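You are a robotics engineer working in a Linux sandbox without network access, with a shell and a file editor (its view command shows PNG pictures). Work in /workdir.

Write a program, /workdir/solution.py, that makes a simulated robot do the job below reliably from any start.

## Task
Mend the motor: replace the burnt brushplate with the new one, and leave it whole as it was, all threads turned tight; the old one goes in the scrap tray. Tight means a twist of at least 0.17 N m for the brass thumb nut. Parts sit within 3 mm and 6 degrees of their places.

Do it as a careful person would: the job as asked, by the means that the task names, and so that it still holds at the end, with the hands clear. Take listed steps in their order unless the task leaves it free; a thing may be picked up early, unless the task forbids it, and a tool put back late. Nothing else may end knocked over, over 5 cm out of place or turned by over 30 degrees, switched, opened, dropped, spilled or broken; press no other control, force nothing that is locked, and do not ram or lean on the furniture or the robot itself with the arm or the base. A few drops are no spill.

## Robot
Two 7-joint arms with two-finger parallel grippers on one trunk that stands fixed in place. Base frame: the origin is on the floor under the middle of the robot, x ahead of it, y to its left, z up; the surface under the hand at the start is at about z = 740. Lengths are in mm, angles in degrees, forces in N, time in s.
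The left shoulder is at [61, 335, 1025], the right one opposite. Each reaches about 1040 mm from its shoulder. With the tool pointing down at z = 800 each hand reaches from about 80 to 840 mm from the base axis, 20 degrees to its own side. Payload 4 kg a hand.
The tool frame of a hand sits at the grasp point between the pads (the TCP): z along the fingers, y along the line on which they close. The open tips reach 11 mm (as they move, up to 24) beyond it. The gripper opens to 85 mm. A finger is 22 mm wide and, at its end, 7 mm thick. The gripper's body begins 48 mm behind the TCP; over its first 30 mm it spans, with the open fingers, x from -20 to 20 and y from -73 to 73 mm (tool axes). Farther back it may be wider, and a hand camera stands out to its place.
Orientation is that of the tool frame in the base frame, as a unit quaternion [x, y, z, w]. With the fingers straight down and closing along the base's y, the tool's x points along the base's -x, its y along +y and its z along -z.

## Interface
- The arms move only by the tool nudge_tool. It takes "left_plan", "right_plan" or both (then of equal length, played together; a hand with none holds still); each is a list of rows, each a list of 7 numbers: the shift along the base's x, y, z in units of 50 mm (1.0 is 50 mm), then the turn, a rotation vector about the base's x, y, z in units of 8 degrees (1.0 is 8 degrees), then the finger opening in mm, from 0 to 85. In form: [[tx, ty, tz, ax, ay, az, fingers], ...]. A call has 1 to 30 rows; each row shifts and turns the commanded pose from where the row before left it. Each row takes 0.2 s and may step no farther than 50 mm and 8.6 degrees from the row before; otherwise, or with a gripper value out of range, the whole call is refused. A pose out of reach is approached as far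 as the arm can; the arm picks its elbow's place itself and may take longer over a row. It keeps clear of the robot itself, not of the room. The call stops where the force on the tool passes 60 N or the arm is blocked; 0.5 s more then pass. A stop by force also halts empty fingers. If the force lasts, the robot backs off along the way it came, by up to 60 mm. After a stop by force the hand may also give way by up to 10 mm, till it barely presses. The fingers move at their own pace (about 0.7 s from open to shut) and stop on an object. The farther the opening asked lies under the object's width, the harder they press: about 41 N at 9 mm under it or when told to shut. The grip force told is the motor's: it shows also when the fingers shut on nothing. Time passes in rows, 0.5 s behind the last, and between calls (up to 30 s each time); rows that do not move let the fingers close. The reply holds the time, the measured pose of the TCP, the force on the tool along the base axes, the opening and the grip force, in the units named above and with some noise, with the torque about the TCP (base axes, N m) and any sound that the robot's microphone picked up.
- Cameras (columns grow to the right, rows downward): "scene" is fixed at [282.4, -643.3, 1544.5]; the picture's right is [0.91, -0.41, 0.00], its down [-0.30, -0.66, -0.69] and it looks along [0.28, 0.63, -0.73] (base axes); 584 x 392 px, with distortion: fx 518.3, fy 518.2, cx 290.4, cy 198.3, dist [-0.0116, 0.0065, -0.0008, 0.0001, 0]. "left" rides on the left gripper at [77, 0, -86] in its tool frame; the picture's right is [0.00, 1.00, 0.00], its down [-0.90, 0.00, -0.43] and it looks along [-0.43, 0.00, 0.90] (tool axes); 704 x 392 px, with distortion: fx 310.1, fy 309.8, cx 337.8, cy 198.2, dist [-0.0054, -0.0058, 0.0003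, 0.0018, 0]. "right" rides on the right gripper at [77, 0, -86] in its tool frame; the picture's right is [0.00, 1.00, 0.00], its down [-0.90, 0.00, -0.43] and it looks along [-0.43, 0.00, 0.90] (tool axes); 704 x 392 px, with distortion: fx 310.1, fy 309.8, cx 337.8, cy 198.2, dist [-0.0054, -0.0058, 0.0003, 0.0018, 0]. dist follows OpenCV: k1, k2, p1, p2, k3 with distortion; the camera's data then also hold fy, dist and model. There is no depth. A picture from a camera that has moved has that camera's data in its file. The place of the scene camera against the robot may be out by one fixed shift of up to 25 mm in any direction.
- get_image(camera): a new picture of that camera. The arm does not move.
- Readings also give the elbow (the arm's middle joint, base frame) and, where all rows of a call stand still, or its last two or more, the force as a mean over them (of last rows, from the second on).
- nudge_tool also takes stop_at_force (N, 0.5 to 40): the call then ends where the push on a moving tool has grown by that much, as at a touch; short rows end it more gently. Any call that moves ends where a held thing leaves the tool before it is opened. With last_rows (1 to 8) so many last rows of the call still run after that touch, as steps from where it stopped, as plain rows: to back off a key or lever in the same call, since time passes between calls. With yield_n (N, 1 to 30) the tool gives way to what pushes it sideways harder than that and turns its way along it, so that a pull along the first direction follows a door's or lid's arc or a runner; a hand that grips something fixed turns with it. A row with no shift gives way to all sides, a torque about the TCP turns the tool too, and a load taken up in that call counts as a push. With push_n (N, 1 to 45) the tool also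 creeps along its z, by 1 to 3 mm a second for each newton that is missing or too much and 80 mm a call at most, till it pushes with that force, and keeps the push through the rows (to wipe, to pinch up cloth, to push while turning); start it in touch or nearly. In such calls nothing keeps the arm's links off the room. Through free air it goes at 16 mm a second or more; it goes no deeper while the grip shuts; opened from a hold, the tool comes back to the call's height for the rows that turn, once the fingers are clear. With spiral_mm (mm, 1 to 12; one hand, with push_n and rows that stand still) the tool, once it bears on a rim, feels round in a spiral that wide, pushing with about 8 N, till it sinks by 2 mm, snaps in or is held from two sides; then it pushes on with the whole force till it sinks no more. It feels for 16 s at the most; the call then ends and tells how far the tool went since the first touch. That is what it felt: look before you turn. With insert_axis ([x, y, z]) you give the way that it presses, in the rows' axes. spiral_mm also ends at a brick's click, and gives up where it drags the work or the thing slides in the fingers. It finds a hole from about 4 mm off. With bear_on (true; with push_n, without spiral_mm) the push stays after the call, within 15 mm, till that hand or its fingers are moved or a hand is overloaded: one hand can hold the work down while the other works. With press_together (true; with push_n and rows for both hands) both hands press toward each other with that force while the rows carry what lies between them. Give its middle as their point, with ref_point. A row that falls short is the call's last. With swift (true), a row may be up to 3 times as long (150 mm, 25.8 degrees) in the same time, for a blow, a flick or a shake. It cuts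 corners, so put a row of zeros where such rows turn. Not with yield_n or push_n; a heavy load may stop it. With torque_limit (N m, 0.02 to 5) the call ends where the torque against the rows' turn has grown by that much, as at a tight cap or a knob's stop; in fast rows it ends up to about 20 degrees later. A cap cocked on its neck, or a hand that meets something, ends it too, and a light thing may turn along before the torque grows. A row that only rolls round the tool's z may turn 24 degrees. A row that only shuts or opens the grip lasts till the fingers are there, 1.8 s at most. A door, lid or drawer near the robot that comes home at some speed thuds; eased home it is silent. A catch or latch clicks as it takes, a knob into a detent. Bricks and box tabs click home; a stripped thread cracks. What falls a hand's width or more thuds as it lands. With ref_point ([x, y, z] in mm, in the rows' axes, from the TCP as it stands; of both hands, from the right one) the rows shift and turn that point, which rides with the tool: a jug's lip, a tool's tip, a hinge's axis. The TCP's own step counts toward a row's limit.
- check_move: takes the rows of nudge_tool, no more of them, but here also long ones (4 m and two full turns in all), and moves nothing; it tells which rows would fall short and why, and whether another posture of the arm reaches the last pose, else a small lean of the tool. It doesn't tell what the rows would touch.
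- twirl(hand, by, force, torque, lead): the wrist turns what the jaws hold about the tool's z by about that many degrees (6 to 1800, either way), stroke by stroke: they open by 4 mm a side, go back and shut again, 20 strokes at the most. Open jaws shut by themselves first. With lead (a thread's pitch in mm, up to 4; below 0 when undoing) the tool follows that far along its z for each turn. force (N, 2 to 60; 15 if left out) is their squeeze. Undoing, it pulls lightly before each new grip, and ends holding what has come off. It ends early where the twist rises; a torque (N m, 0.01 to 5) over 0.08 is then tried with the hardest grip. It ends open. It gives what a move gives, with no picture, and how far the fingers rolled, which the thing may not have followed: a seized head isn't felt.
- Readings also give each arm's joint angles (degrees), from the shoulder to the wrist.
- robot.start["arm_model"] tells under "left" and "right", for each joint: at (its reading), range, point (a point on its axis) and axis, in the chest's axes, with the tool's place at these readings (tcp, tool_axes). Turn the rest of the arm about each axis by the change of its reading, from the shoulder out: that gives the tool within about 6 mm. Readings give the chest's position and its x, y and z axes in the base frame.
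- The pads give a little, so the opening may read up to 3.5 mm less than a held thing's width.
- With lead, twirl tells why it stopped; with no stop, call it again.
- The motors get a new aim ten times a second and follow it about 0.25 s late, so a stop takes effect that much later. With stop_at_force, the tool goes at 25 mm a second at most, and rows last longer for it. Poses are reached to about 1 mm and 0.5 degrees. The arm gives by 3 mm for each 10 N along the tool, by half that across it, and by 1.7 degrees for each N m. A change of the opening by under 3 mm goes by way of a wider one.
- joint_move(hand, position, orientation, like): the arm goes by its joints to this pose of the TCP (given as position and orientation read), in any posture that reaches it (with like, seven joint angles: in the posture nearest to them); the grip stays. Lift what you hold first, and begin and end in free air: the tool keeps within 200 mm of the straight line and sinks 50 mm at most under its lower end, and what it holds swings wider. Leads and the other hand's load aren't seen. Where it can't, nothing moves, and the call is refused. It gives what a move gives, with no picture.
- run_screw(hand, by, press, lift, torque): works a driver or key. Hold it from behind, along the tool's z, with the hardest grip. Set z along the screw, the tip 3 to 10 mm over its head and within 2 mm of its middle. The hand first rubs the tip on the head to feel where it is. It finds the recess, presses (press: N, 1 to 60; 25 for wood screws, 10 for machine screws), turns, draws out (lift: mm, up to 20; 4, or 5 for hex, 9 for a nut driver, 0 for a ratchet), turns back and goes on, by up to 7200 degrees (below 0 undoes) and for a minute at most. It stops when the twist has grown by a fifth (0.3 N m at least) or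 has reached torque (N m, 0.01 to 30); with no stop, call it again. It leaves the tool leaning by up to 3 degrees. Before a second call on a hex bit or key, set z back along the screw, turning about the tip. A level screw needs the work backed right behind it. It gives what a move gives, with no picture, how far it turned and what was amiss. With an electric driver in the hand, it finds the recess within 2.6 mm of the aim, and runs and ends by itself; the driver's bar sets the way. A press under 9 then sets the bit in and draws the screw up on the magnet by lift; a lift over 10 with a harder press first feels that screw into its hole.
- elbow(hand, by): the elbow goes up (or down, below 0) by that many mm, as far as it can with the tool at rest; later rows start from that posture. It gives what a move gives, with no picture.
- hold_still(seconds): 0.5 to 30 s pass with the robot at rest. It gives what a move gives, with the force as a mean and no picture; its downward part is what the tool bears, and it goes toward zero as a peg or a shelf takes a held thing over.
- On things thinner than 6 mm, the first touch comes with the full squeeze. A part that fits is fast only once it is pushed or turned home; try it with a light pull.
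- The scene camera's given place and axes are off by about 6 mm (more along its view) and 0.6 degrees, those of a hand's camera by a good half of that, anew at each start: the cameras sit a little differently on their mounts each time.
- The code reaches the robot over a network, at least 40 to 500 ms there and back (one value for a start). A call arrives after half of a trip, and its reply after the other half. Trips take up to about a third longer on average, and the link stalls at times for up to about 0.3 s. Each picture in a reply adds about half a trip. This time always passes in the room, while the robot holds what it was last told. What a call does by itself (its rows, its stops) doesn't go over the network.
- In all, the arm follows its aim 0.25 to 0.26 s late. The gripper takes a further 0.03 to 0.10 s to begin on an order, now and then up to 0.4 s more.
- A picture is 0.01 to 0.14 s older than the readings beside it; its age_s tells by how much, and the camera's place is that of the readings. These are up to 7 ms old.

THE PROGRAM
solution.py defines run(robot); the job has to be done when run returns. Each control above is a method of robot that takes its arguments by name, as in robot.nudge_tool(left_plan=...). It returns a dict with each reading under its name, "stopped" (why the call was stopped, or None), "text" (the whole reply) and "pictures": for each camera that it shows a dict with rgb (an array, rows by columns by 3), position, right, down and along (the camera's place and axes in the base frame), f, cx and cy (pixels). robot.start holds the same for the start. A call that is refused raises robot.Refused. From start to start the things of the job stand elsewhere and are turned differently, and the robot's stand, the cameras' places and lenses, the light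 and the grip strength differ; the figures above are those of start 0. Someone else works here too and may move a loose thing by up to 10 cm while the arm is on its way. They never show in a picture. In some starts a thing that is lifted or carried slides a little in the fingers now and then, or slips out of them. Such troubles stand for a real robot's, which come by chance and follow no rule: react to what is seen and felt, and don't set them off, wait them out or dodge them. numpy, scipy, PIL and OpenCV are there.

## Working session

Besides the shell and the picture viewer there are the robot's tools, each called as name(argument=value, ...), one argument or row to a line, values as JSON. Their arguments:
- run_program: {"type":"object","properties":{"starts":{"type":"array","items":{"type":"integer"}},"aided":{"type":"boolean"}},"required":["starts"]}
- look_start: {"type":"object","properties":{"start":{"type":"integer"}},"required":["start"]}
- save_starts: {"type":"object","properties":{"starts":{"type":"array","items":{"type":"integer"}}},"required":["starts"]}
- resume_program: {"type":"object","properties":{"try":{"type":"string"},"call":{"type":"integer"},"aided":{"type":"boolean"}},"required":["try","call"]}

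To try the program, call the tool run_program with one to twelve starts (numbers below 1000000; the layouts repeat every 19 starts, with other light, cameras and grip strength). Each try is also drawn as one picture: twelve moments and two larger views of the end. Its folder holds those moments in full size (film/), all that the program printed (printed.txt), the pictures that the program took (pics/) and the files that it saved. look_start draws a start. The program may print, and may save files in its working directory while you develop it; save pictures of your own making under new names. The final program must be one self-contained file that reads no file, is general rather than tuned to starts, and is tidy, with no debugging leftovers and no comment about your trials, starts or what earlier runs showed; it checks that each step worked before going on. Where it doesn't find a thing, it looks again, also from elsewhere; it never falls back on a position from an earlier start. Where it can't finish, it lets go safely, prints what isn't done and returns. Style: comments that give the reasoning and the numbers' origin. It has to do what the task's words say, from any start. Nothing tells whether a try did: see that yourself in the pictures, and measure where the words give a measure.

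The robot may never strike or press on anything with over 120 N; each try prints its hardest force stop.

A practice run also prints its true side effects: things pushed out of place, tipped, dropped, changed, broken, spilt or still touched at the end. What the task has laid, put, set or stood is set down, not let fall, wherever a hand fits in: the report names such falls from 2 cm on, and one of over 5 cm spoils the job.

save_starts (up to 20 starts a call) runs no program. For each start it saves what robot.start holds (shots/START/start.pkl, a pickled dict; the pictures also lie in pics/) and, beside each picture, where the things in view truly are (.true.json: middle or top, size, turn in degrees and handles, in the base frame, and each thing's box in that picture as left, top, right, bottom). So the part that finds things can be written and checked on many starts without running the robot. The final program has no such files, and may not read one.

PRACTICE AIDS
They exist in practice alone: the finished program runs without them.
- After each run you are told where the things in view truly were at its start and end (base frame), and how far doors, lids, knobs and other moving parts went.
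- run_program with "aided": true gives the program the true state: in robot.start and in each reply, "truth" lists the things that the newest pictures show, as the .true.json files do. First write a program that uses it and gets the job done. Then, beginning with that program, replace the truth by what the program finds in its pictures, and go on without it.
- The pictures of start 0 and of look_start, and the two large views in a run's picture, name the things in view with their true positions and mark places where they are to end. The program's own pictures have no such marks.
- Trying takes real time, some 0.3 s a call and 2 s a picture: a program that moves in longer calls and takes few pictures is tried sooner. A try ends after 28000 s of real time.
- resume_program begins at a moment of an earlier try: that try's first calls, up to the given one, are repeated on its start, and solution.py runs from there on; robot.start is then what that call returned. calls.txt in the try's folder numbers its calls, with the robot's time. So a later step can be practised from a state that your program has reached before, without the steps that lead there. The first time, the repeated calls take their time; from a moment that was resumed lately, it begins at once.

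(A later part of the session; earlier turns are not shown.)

```bash
cd /workdir && ls && cat build.sh && wc -l src/*.py && cat src/head.py src/arm.py
```

```text
__pycache__
body.py
build.sh
final.py
fixes.pkl
lg.sh
lib0.py
mont.py
ortho0.py
pics
runs
shots
solution.py
src
src_014
start0
t1.py
t10.py
t11.py
t12.py
t13.py
t14.py
t2.py
t3.py
t4.py
t5.py
t6.py
t7.py
t8.py
t9.py
v
vlib.py
#!/bin/bash
cd /workdir
cat src/head.py src/arm.py <(echo; echo) src/vision.py <(echo; echo) src/parts.py <(echo; echo) src/job.py > final.py
if [ "$1" = final ]; then cp final.py solution.py; else cat final.py src/dev.py $1 > solution.py; fi
python3 -m py_compile solution.py && wc -l solution.py
  227 src/arm.py
   30 src/collect.py
   65 src/dev.py
   24 src/exp1.py
   19 src/exp2.py
   21 src/head.py
  645 src/job.py
  104 src/parts.py
  242 src/vision.py
 1377 total
"""Replaces the burnt brushplate of a motor that stands on the bench.

From the top the motor holds two brass thumb nuts, the cover, an insulating disc and the
brushplate, all threaded over two studs and the shaft. One arm takes them off and sets them
on the table, lays the burnt plate in the scrap tray and builds the motor up again round the
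new one. The other arm only carries what lies out of the first one's reach.

The holes leave about a millimetre of play, less than a hand camera is off on its mount. So
the camera is first calibrated on the nuts, and each part is measured again in the fingers
before it goes down. Parts are found by fitting edge models of them to the pictures.

Lengths are in mm, angles in degrees, forces in N; places are in the base frame.
"""
import re

import cv2
import numpy as np
from scipy.optimize import least_squares
from scipy.spatial.transform import Rotation


# --------------------------------------------------------------------------- arms

class Trouble(Exception):
    """A step did not work; the message says what was seen or felt."""


def wrap(angle, period=360.0):
    return (angle + period / 2) % period - period / 2


def heading(degrees):
    return np.array([np.cos(np.radians(degrees)), np.sin(np.radians(degrees)), 0.0])


def bearing(vector):
    return np.degrees(np.arctan2(vector[1], vector[0]))


def up(mm):
    return np.array([0.0, 0.0, mm])


def at_height(point, z):
    return np.array([point[0], point[1], z], float)


def flat_distance(a, b):
    return float(np.hypot(a[0] - b[0], a[1] - b[1]))


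FINGERS_DOWN = Rotation.from_quat([0, 1, 0, 0])


def attitude(yaw, pitch=0.0, roll=0.0):
    """Tool orientation. At yaw 0 the camera is on the robot's side of the hand;
    a positive pitch leans the fingertips away from the camera."""
    return Rotation.from_euler('ZYX', [yaw, -pitch, roll], degrees=True) * FINGERS_DOWN


def angles_of(orientation):
    return (orientation * FINGERS_DOWN.inv()).as_euler('ZYX', degrees=True) * [1, -1, 1]


def tip_reach(opening):
    """How far the fingertips stand out beyond the TCP (felt on a flat surface)."""
    return float(np.interp(opening, [12, 25, 31, 50, 68, 85], [24.3, 23.8, 23.1, 20.9, 16.7, 10.6]))


class Arm:
    """One arm, steered by absolute poses. Rows count from the commanded pose, which each move
    misses by a new small error. Correcting a single miss would only carry it into the next
    move, so the commanded pose is tracked here and drawn towards the readings by degrees."""

    WRIST = 309.5       # wrist centre behind the TCP (arm model)
    SPAN = 728.0        # shoulder to wrist centre: 735 at full stretch, less a margin
    FAST_MISS, SLOW_MISS = 1.4, 0.4     # scatter of the readings after a free and a feeling move

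    def __init__(self, robot, name):
        self.robot, self.name = robot, name
        self.side = 1 if name == 'left' else -1
        self.shoulder = np.array([60.0, 335.0 * self.side, 1025.0])
        self.reply = robot.start
        self.opening = 85.0
        self.aim, self.doubt = self.position, self.FAST_MISS ** 2
        self.angles = angles_of(self.orientation)
        # The yaw is counted on through whole turns, as the last joint is.
        wound = bearing(self.aim - self.shoulder) + self.side * (180 - self.read('joint angles')[6])
        self.angles[0] = wound + wrap(self.angles[0] - wound)
        self.shifts, self.mount_fix, self.calibrated = [], np.zeros(6), False
        self.load = None        # the part between the fingers

    def read(self, key):
        return np.array(self.reply[f'{self.name}_{key}'], float)

    @property
    def position(self):
        return self.read('position')

    @property
    def orientation(self):
        return Rotation.from_quat(self.read('orientation'))

    @property
    def gap(self):
        return float(self.read('finger_gap'))

    @property
    def yaw(self):
        return self.angles[0]

    def spare_reach(self, point, yaw=0.0, pitch=0.0):
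        wrist = point - self.WRIST * attitude(yaw, pitch).apply([0, 0, 1])
        return self.SPAN - np.linalg.norm(wrist - self.shoulder)

    def within_reach(self, point):
        """The point, drawn in towards the shoulder as far as an upright hand needs it."""
        rise = point[2] + self.WRIST - self.shoulder[2]
        most = np.sqrt(self.SPAN ** 2 - rise ** 2)
        out = np.array(point, float) - at_height(self.shoulder, point[2])
        return point - out * max(0.0, 1 - most / np.linalg.norm(out))

    def yaw_range(self, point):
        """Yaws that keep the last joint inside its +-175 degrees. It reads about 170 when the
        hand's yaw equals the arm's bearing, and the elbow gives way near either end."""
        ends = bearing(point - self.shoulder) + self.side * np.array([6.0, 328.0])
        return ends.min(), ends.max()

    def unwound(self, yaw, point):
        """The same heading as a yaw inside the wrist's range, or None."""
        low, high = self.yaw_range(point)
        yaw = low + (yaw - low) % 360
        return yaw if yaw <= high else None

    def easy_yaw(self, point):
        """The yaw nearest to 'camera towards the robot' that the wrist allows."""
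        return float(np.clip(0.0, *self.yaw_range(point)))

    def adopt_reading(self):
        turn = angles_of(self.orientation) - self.angles
        self.aim, self.angles, self.doubt = self.position, self.angles + wrap(turn), 1.0

    def track(self, scatter):
        """A Kalman step; `doubt` is the variance of the tracked pose, and grows with each move."""
        self.doubt += 0.15 ** 2
        gain = self.doubt / (self.doubt + scatter ** 2)
        self.aim, self.doubt = self.aim + gain * (self.position - self.aim), self.doubt * (1 - gain)

    def plan(self, poses):
        """The rows that go through these (position, angles, opening) poses."""
        rows = []
        for (p0, a0, _), (p1, a1, opening) in zip([(self.aim, self.angles, None)] + poses, poses):
            turn = (attitude(*a1) * attitude(*a0).inv()).as_rotvec(degrees=True)
            rows.append([float(x) for x in (*np.round((p1 - p0) / 50, 9), *np.round(turn / 8, 9), opening)])
        return {self.name + '_plan': rows}

    def play(self, poses, **options):
        """Goes through the poses, one a row. Returns why it stopped early, or None."""
        for first in range(0, len(poses), 30):
            batch = poses[first:first + 30]
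            path = [(self.aim, self.angles, self.opening)] + batch
            self.reply = self.robot.nudge_tool(**self.plan(batch), **options)
            stopped = self.reply['stopped']
            row = re.search(r'row (\d+)', stopped or '')
            last = min(int(row.group(1)), len(batch)) if row else len(batch)
            self.aim, self.angles, self.opening = path[last]
            if not stopped:
                continue
            # The reply tells where the commanded pose is left: on the row's line, or at the reading.
            step = self.aim - path[last - 1][0]
            if "row's line" in stopped and step.any():
                self.aim = self.aim + step * ((self.position - self.aim) @ step) / (step @ step)
            else:
                self.adopt_reading()
            return stopped.split(';')[0]
        return None

    def line(self, to=None, yaw=None, pitch=0.0, roll=0.0, opening=None, step=45.0):
        """Poses of a straight move; without a yaw the orientation stays."""
        to = self.aim if to is None else np.array(to, float)
        angles = self.angles if yaw is None else np.array([yaw, pitch, roll], float)
        count = int(np.ceil(max(1.0, np.linalg.norm(to - self.aim) / step,
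                                np.abs(angles - self.angles).sum() / 8.4)))
        return [(self.aim + (to - self.aim) * k, self.angles + (angles - self.angles) * k,
                 self.opening if opening is None else opening) for k in np.arange(1, count + 1) / count]

    def can_go(self, *pose):
        return 'fall short' not in self.robot.check_move(**self.plan(self.line(*pose)))['text']

    def go(self, to=None, yaw=None, pitch=0.0, roll=0.0, opening=None, step=45.0):
        """A move through free air, checked against the readings."""
        poses = self.line(to, yaw, pitch, roll, opening, step)
        goal, angles, opening = poses[-1]
        for _ in range(3):
            stopped = self.play(poses + poses[-1:])
            if stopped:
                raise Trouble(f'{self.name} arm {stopped}')
            askew = np.degrees((self.orientation * attitude(*angles).inv()).magnitude())
            if np.linalg.norm(self.position - goal) < 5 * self.FAST_MISS and askew < 2:
                self.track(self.FAST_MISS)
                return
            self.rest(2)
            self.adopt_reading()
            poses = self.line(goal, *angles, opening, step)
        raise Trouble(f'{self.name} arm does not reach {np.round(goal)}')

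    def rest(self, rows=2, opening=None):
        """Stands still; the reply's force is then a mean."""
        self.play([(self.aim, self.angles, self.opening if opening is None else opening)] * rows)

    def feel(self, to, force, step=2.0):
        """A slow straight move that ends at a touch. Tells whether there was one."""
        stopped = self.play(self.line(to, step=step), stop_at_force=force)
        if stopped and 'force' not in stopped:
            raise Trouble(f'{self.name} arm {stopped}')
        if np.linalg.norm(self.read('wrist_force')) < 2.5:      # more would bend the arm
            self.track(self.SLOW_MISS)
        return bool(stopped)

    def view(self, picture):
        """A picture of this hand's camera, in the frame of the arm's readings. The camera's
        given place differs from these by a fixed shift, which each picture measures anew."""
        self.shifts.append(self.position - tool_by_camera(picture).origin)
        return View(picture, self.gap, np.mean(self.shifts, axis=0), self.mount_fix)

    def look(self):
        return self.view(self.robot.get_image(camera=self.name)['pictures'][self.name])

    def calibrate(self, views, sightings, marks, pose):
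        """Fits the camera's mount to the pixels at which the same marks, of a part at a known
        height, were seen with the hand at several yaws. Returns the part's pose."""
        shift = np.mean(self.shifts, axis=0)
        views = [View(view.source, None, shift) for view in views]
        # The mount is good to about 3 mm and 0.4 degrees, a mark to about 0.2 pixels.
        prior = 0.2 / np.array([3, 3, 4, 0.4, 0.4, 0.4])

        def misfit(x):
            place = pose.nudged([x[6], x[7], 0, 0, 0, x[8]])
            for view in views:
                view.correct(x[:6])
            gaps = [view.project(place(marks)) - pixels for view, pixels in zip(views, sightings)]
            return np.concatenate([x[:6] * prior, np.ravel(gaps)])

        best = least_squares(misfit, least_squares(misfit, np.zeros(9)).x, loss='soft_l1', f_scale=0.5)
        if np.percentile(np.abs(best.fun[6:]), 80) > 1.0:
            raise Trouble(f'the pictures of the {self.name} camera disagree')
        self.mount_fix, self.calibrated = best.x[:6], True
        return pose.nudged([best.x[6], best.x[7], 0, 0, 0, best.x[8]])
```

```bash
cd /workdir && cat src/vision.py
```

```text
# ------------------------------------------------------------------------- vision

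class Pose:
    """A frame: a part's has its origin in the middle of its underside."""

    def __init__(self, origin, turn=None, yaw=0.0):
        self.origin = np.array(origin, float)
        self.turn = Rotation.from_euler('z', yaw, degrees=True) if turn is None else turn

    def __call__(self, points):
        return self.turn.apply(points) + self.origin

    def __mul__(self, other):
        return Pose(self(other.origin), self.turn * other.turn)

    def inverse(self):
        return Pose(-self.turn.inv().apply(self.origin), self.turn.inv())

    def nudged(self, step):
        """Shifted (mm) and turned about its origin (degrees), along the base's axes."""
        return Pose(self.origin + step[:3], Rotation.from_rotvec(step[3:], degrees=True) * self.turn)

    @property
    def axis(self):
        return self.turn.apply([0, 0, 1])

    @property
    def tilt(self):
        return float(np.degrees(np.arccos(np.clip(self.axis[2], -1, 1))))

    @property
    def yaw(self):
        return float(bearing(self.turn.apply([1, 0, 0])))


class Shape:
    """A part as the edges that it shows: upright cylinders (x, y, radius, bottom, top),
    which also hide what is behind them, holes (x, y, radius, z) and straight lines."""

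    def __init__(self, drums, holes=(), lines=()):
        self.drums, self.holes, self.lines = list(drums), list(holes), list(lines)
        self.radius = max(np.hypot(x, y) + r for x, y, r, _, _ in self.drums)
        self.height = max(drum[4] for drum in self.drums)

    def edges(self, eye):
        """Points and directions of the edges that an eye (in the part's frame) can see."""
        points, directions = [], []
        circles = self.holes + [(x, y, r, z) for x, y, r, *ends in self.drums for z in ends]
        for x, y, r, z in circles:
            a = np.linspace(0, 2 * np.pi, int(20 + 1.6 * r), endpoint=False)
            points.append(np.column_stack([x + r * np.cos(a), y + r * np.sin(a), z + 0 * a]))
            directions.append(np.column_stack([-np.sin(a), np.cos(a), 0 * a]))
        lines = list(self.lines)
        for x, y, r, bottom, top in self.drums:
            aside = np.degrees(np.arccos(min(1.0, r / flat_distance(eye, (x, y)))))
            for sign in (-1, 1):
                limb = r * heading(bearing(eye - [x, y, 0]) + sign * aside) + [x, y, 0]
                lines.append((limb + up(bottom), limb + up(top)))
        for a, b in np.array(lines, float):
            count = int(np.linalg.norm(b - a) / 2.5)
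            points.append(a + np.outer((np.arange(count) + 0.5) / max(count, 1), b - a))
            directions.append(np.tile((b - a) / np.linalg.norm(b - a), (count, 1)))
        points, directions = np.vstack(points), np.vstack(directions)
        seen = ~self.hides(points, eye)
        return points[seen], directions[seen]

    def hides(self, points, eye, margin=-0.3):
        """Which points have one of the cylinders between them and the eye."""
        hidden = np.zeros(len(points), bool)
        ray = eye - points
        rise = np.where(np.abs(ray[:, 2]) < 1e-6, 1e-6, ray[:, 2])
        for x, y, r, bottom, top in self.drums:
            ends = np.sort([(z - points[:, 2]) / rise for z in (bottom - margin, top + margin)], axis=0)
            first, last = np.clip(ends, 0, 1)
            out = points[:, :2] - [x, y]
            nearest = np.clip(-(out * ray[:, :2]).sum(1) / (ray[:, :2] ** 2).sum(1), first, last)
            hidden |= (last > first) & (np.hypot(*(out + nearest[:, None] * ray[:, :2]).T) < r + margin)
        return hidden


def sample(image, pixels):
    pixels = pixels.astype(np.float32)
    return cv2.remap(image, pixels[..., 0], pixels[..., 1], cv2.INTER_LINEAR)


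def camera_axes(picture):
    return np.array([picture[key] for key in ('right', 'down', 'along')], float)


def tool_by_camera(picture):
    """The tool frame that a hand camera's given place implies (mount data from the manual)."""
    axes = np.array([[0, -0.903, -0.43], [1, 0, 0], [0, -0.43, 0.903]]) @ camera_axes(picture)
    return Pose(picture['position'] - np.array([77, 0, -86]) @ axes, Rotation.from_matrix(axes.T))


class View:
    """A picture with its camera. For a hand camera, `gap` is the finger opening, `shift` takes
    the given place into the frame of the arm's readings, and `fix` corrects the mount: place
    (mm) and axes (degrees), along the camera's own axes."""

    def __init__(self, picture, gap=None, shift=np.zeros(3), fix=np.zeros(6)):
        self.source, self.picture = picture, dict(picture, position=picture['position'] + shift)
        self.given = camera_axes(picture)
        self.correct(fix)
        rgb = np.asarray(picture['rgb'], np.float32)
        # The grey table fills most of the upper half: it gives the white balance.
        upper = rgb[:len(rgb) * 3 // 5].reshape(-1, 3)
        upper = upper[upper.sum(1) >= np.percentile(upper.sum(1), 40)]
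        self.colour = cv2.GaussianBlur(rgb / np.median(upper, axis=0), (0, 0), 0.7)
        self.slopes = [cv2.Sobel(self.colour, cv2.CV_32F, dx, 1 - dx, scale=1 / 8) for dx in (1, 0)]
        self.usable = np.zeros(rgb.shape[:2], np.uint8)
        self.usable[3:-3, 3:-3] = 1
        if gap is not None:
            self.blank_fingers(gap)

    def correct(self, fix):
        self.eye = self.picture['position'] + fix[:3] @ self.given
        self.axes = Rotation.from_rotvec(fix[3:], degrees=True).as_matrix() @ self.given

    def project(self, points):
        p = self.picture
        q = (points - self.eye) @ self.axes.T
        depth = np.maximum(q[..., 2], 1.0)
        x, y = np.clip(q[..., 0] / depth, -2, 2), np.clip(q[..., 1] / depth, -2, 2)
        k1, k2, p1, p2, k3 = p.get('dist', np.zeros(5))
        r2 = x * x + y * y
        radial = 1 + r2 * (k1 + r2 * (k2 + r2 * k3))
        u = x * radial + 2 * p1 * x * y + p2 * (r2 + 2 * x * x)
        v = y * radial + 2 * p2 * x * y + p1 * (r2 + 2 * y * y)
        return np.stack([p['f'] * u + p['cx'], p.get('fy', p['f']) * v + p['cy']], axis=-1)

    def blank_fingers(self, gap):
        """Each finger is a pad (22 mm wide, 7 thick) on a linkage that widens upwards."""
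        self.tool = tool_by_camera(self.picture)
        tip, inner = tip_reach(gap), gap / 2
        pad = [(x, y, z) for x in (-11.5, 11.5) for y, z in
               ((inner, tip), (inner + 8, tip), (inner, tip - 60), (inner + 16, tip - 20), (inner + 16, tip - 60))]
        link = [(x, y, z) for x in (-16, 16) for y, z in
                ((inner + 3, tip - 38), (inner + 27, tip - 40), (inner + 3, -60), (70, -48), (70, -70))]
        for side in (-1, 1):
            for corners in (pad, link):
                pixels = self.project(self.tool(np.array(corners) * [1, side, 1]))
                hull = cv2.convexHull(np.round(pixels).astype(np.int32))
                cv2.fillConvexPoly(self.usable, hull, 0)
                cv2.polylines(self.usable, [hull], True, 0, 5)

    def shows(self, pixels):
        return sample(self.usable, pixels) > 0

    def outline(self, shape, pose, others=()):
        """A shape's visible edge points: in its own frame, as pixels, and their normals."""
        points, directions = shape.edges(pose.inverse()(self.eye))
        pixels = self.project(pose(points))
        along = self.project(pose(points + 0.1 * directions)) - pixels
        normals = along[:, ::-1] * [1, -1] / np.maximum(np.hypot(*along.T), 1e-9)[:, None]
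        seen = self.shows(pixels[None])[0]
        for other, place in others:
            back = place.inverse()
            seen &= ~other.hides(back(pose(points)), back(self.eye), margin=1.0)
        return points[seen], pixels[seen], normals[seen]

    def colours(self, points):
        """Colours at the points that the picture shows."""
        pixels = self.project(np.reshape(points, (1, -1, 3)))
        return sample(self.colour, pixels)[self.shows(pixels)]

    def plan(self, centre, span, cell=1.0):
        """A square of the level plane through `centre`: its points, their colours, and which show."""
        steps = np.arange(-span, span + cell / 2, cell)
        points = np.stack([*np.meshgrid(steps, steps, indexing='ij'), np.zeros((len(steps),) * 2)], -1) + centre
        pixels = self.project(points)
        return points, sample(self.colour, pixels), self.shows(pixels)

    def snap(self, pixels, normals, reach):
        """For each point the offset along its normal to the best edge, and its weight."""
        offsets = np.arange(-reach - 1, reach + 1.01, 0.5)
        sx, sy = (sample(slope, pixels[:, None] + offsets[:, None] * normals[:, None]) for slope in self.slopes)
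        across = ((sx * normals[:, :1, None] + sy * normals[:, 1:, None]) ** 2).mean(-1)
        square = (across / ((sx * sx + sy * sy).mean(-1) + 1e-12))[:, 1:-1]    # 1 where the edge runs as expected
        before, here, after = np.sqrt([across[:, :-2], across[:, 1:-1], across[:, 2:]])
        merit = np.sqrt(here) * square * ((here >= before) & (here > after)) * np.exp(-(offsets[1:-1] / reach) ** 2)
        best = np.arange(len(pixels)), merit.argmax(1)
        bend = np.minimum(before[best] - 2 * here[best] + after[best], -1e-9)
        offset = offsets[1:-1][best[1]] + np.clip(0.25 * (before[best] - after[best]) / bend, -0.5, 0.5)
        clear = np.clip((here[best] - FAINT) / (CLEAR - FAINT), 0, 1)
        return offset, (merit[best] > 0) * clear * np.clip((square[best] - 0.6) / 0.3, 0, 1)

    def fit(self, shape, pose, slack, others=(), reaches=(5, 3, 2, 2)):
        """Moves a pose till the shape's edges lie on the picture's. `slack` tells how far it is
        likely to be off: x, y, z in mm, then the turns about them in degrees. Returns the pose
        and the share of edge points that were found within a pixel."""
        slack, step = np.array(slack, float), np.zeros(6)
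        for reach in (*reaches, 0):
            now = pose.nudged(step * slack)
            points, pixels, normals = self.outline(shape, now, others)
            if len(points) < 25:
                return now, 0.0
            offset, weight = self.snap(pixels, normals, reach or 2)
            if not reach:
                return now, float(np.mean(np.sqrt(weight) * (np.abs(offset) < 1.0)))
            # Points far from their edge may have caught another one, so they count less.
            weight = np.sqrt(weight / (1 + (offset / (0.3 * reach)) ** 2))
            moved = [self.project(pose.nudged((step + 0.01 * k) * slack)(points)) - pixels for k in np.eye(6)]
            slopes = (np.array(moved) * normals).sum(-1).T * weight[:, None] / 0.01
            step = step + np.linalg.solve(slopes.T @ slopes + np.eye(6), slopes.T @ (offset * weight) - step)

    def circles(self, centre, span, radius, count=6):
        """Places near `centre` where a level circle of this radius shows best."""
        points, colour, shown = self.plan(centre, span + radius + 3)
        colour = cv2.GaussianBlur(colour, (0, 0), 0.8)
        gx, gy = np.gradient(colour, axis=(0, 1))
        xx, yy, xy = (gx * gx).mean(-1), (gy * gy).mean(-1), (gx * gy).mean(-1)
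        scale = cv2.erode(shown.astype(np.uint8), np.ones((5, 5))) / (xx + yy + (2 * FAINT) ** 2)
        x, y = np.mgrid[(slice(-int(radius) - 3, int(radius) + 4),) * 2]
        ring, twice = np.exp(-(np.hypot(x, y) - radius) ** 2 / 1.5), 2 * np.arctan2(y, x)
        score = (cv2.filter2D(((xx - yy) * scale).astype(np.float32), -1, ring * np.cos(twice))
                 + cv2.filter2D((2 * xy * scale).astype(np.float32), -1, ring * np.sin(twice))) / ring.sum()
        peaks = ((score == cv2.dilate(score, np.ones((7, 7)))) & (score > 0.15)
                 & (np.linalg.norm(points - centre, axis=-1) <= span))
        return points[peaks][np.argsort(-score[peaks])[:count]]

    def patches(self, centre, span, tint, least, cell=2.0):
        """Points of each patch of a colour, of at least that many square mm, on a level plane."""
        points, colour, shown = self.plan(centre, span, cell)
        mask = cv2.morphologyEx((has_tint(colour, tint) & shown).astype(np.uint8), cv2.MORPH_CLOSE, np.ones((3, 3)))
        count, labels, stats, _ = cv2.connectedComponentsWithStats(mask)
        return [points[labels == k] for k in range(1, count) if stats[k, cv2.CC_STAT_AREA] * cell ** 2 >= least]


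FAINT, CLEAR = 0.006, 0.035     # colour slopes (table greys a pixel) of its mottling and of a clear edge

# Ranges of red/green, blue/green and brightness, the table being (1, 1, 1).
TINTS = {'red': ((2.1, 99), (0.55, 1.6), (0.15, 9)), 'orange': ((1.42, 2.1), (0, 0.82), (0.2, 9)),
         'brass': ((1.02, 1.47), (0, 0.66), (0.12, 9)), 'blue': ((0, 0.82), (1.14, 9), (0.12, 9)),
         'cream': ((0.95, 1.15), (0.78, 1.02), (0.95, 9)), 'grey': ((0.85, 1.15), (0.86, 1.22), (0.4, 9)),
         'black': ((0.7, 1.5), (0.6, 1.4), (0, 0.48)), 'glare': ((0.8, 1.3), (0, 1.2), (1.15, 9))}


def has_tint(colour, tint):
    green = np.maximum(colour[..., 1], 1e-3)
    measures = colour[..., 0] / green, colour[..., 2] / green, colour.mean(-1)
    return np.all([(low <= m) & (m <= high) for m, (low, high) in zip(measures, TINTS[tint])], axis=0)
```

```bash
cd /workdir && cat src/parts.py
```

```text
# -------------------------------------------------------------------------- parts
# Sizes were measured in the hand camera's pictures and by touch. Each part's own frame is
# as it sits in the motor: the studs on y, the plate's red block on -x.

STUDS = (-38.0, 38.0)
BOSS_TOP, NUT_TOP, STUD_TOP = 110.6, 123.0, 107.0      # over the table
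PITCH = 1.0                                            # of the studs' thread


def rectangle(direction, inner, outer, half_width, z):
    out, side = heading(direction), half_width * heading(direction + 90)
    corners = [r * out + s * side + up(z) for r, s in ((inner, -1), (outer, -1), (outer, 1), (inner, 1))]
    return list(zip(corners, corners[1:] + corners[:1]))


def ring_points(radius, z):
    return np.array([radius * heading(a) + up(z) for a in range(0, 360, 15)])


NUT = Shape([(0, 0, 7.0, 0, 14.8), (0, 0, 12.25, 14.8, 26)], [(0, 0, 3.18, 26), (0, 0, 3.18, 0)])
COVER = Shape([(0, 0, 50.45, 0, 24.7), (0, 0, 17.7, 24.7, 38.6)], [(0, y, 3.5, 24.7) for y in STUDS])
DISC = Shape([(0, 0, 31, 0, 1.4), (0, 0, 9.9, 1.4, 10)], [(0, 0, 5.8, 10)])
PLATE = Shape([(0, 0, 44.0, 0, 3.3)], [(0, 0, 15, 3.3)] + [(0, y, 3.4, 3.3) for y in STUDS],
              [line for a in (45, 135, 225, 315) for line in rectangle(a, 17.7, 34, 6.2, 15)]
              + rectangle(180, 31, 41, 8, 12))
BODY = Shape([(0, 0, 50, 0, 72)])


class Part:
    """What all loose parts share. The class attributes of each kind are:
    rim (radius and height of its plainest circle), face (points of its main colour), tints,
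    width (between the pads), opening (to get round it), hold (TCP over its underside),
    grips (yaws of the hand against its own), seat (its underside over the table, in the
    motor) and entry (how far over its seat it meets the studs or the shaft)."""

    def __init__(self, name, pose, home=None):
        self.name, self.pose, self.home = name, pose, home
        self.held = None        # its pose in the tool frame while it is held

    def coloured(self, view, pose):
        colours = view.colours(pose(self.face))
        return len(colours) >= 8 and np.any([has_tint(colours, tint) for tint in self.tints], axis=0).mean() > 0.45

    def turned(self, view, origin):
        """The pose at this place, with the yaw that the picture shows."""
        return Pose(origin, yaw=self.pose.yaw)

    def search(self, view, near, span, others=()):
        """The part's pose, if it stands on the level of `near` within `span` of it, or None."""
        radius, z = self.rim
        fits = []
        for centre in view.circles(near + up(z), span, radius):
            if self.coloured(view, Pose(centre - up(z))):
                fits.append(view.fit(self.shape, self.turned(view, centre - up(z)), [3, 3, 0, 0, 0, self.yaw_slack], others))
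        pose, support = max(fits, key=lambda found: found[1], default=(None, 0.0))
        return pose if support >= self.least_support else None

    def is_home(self):
        return np.linalg.norm(self.pose.origin - self.home.origin) < 2.5 and self.pose.tilt < 4


class Nut(Part):
    shape, rim, face, tints = NUT, (12.25, 26), ring_points(8, 26), ('brass', 'glare')
    # The fingertips stay 1.5 mm over the cover's boss, which they sweep across.
    width, opening, hold, grips = 24.5, 38.0, 39.0, range(0, 360, 30)
    seat, entry, yaw_slack, least_support = 97.0, 10.0, 0, 0.5


class Cover(Part):
    shape, rim, face, tints = COVER, (50.45, 24.7), ring_points(30, 24.7), ('grey',)
    # Held by the boss, the fingers square to the studs: both holes then stay in view.
    width, opening, hold, grips = 36.0, 54.0, 50.3, (-90, 90)
    seat, entry, yaw_slack, least_support = 72.0, 14.0, 4, 0.45

    def turned(self, view, origin):
        yaws = self.pose.yaw + np.arange(-90, 90, 1.5)
        holes = np.array([[origin + y * heading(a + 90) + up(24.7) for y in STUDS] for a in yaws])
        pixels = view.project(holes)
        dark = np.where(view.shows(pixels), sample(view.colour, pixels).mean(-1), 0.8).sum(1)
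        return Pose(origin, yaw=yaws[cv2.blur(dark[:, None], (1, 3)).argmin()])


class Disc(Part):
    shape, rim, face, tints = DISC, (31.0, 1.4), ring_points(22, 1.4), ('cream',)
    width, opening, hold, grips = 20.0, 36.0, 26.5, (-90, 90)
    seat, entry, yaw_slack, least_support = 90.0, 17.0, 0, 0.5


class Plate(Part):
    shape, rim, face, tints = PLATE, (44.0, 3.3), ring_points(40.5, 3.3), ('orange',)
    # Held by the outer faces of two opposite brush holders.
    width, opening, hold, grips = 68.0, 80.0, 22.0, (-135, -45, 45, 135)
    seat, entry, yaw_slack, least_support = 75.0, 32.0, 5, 0.45

    def turned(self, view, origin):
        yaws = np.arange(0, 360, 3.0)
        block = np.array([[origin - 36 * heading(a + b) + up(12) for b in (-9, -3, 3, 9)] for a in yaws])
        colours = sample(view.colour, view.project(block))
        redness = np.minimum(colours[..., 0] / np.maximum(colours[..., 1], 0.02), 2.6) * (colours[..., 2] > 0.7 * colours[..., 1])
        return Pose(origin, yaw=yaws[redness.sum(1).argmax()])


class BurntPlate(Plate):
    tints, least_support = ('black',), 0.25
```

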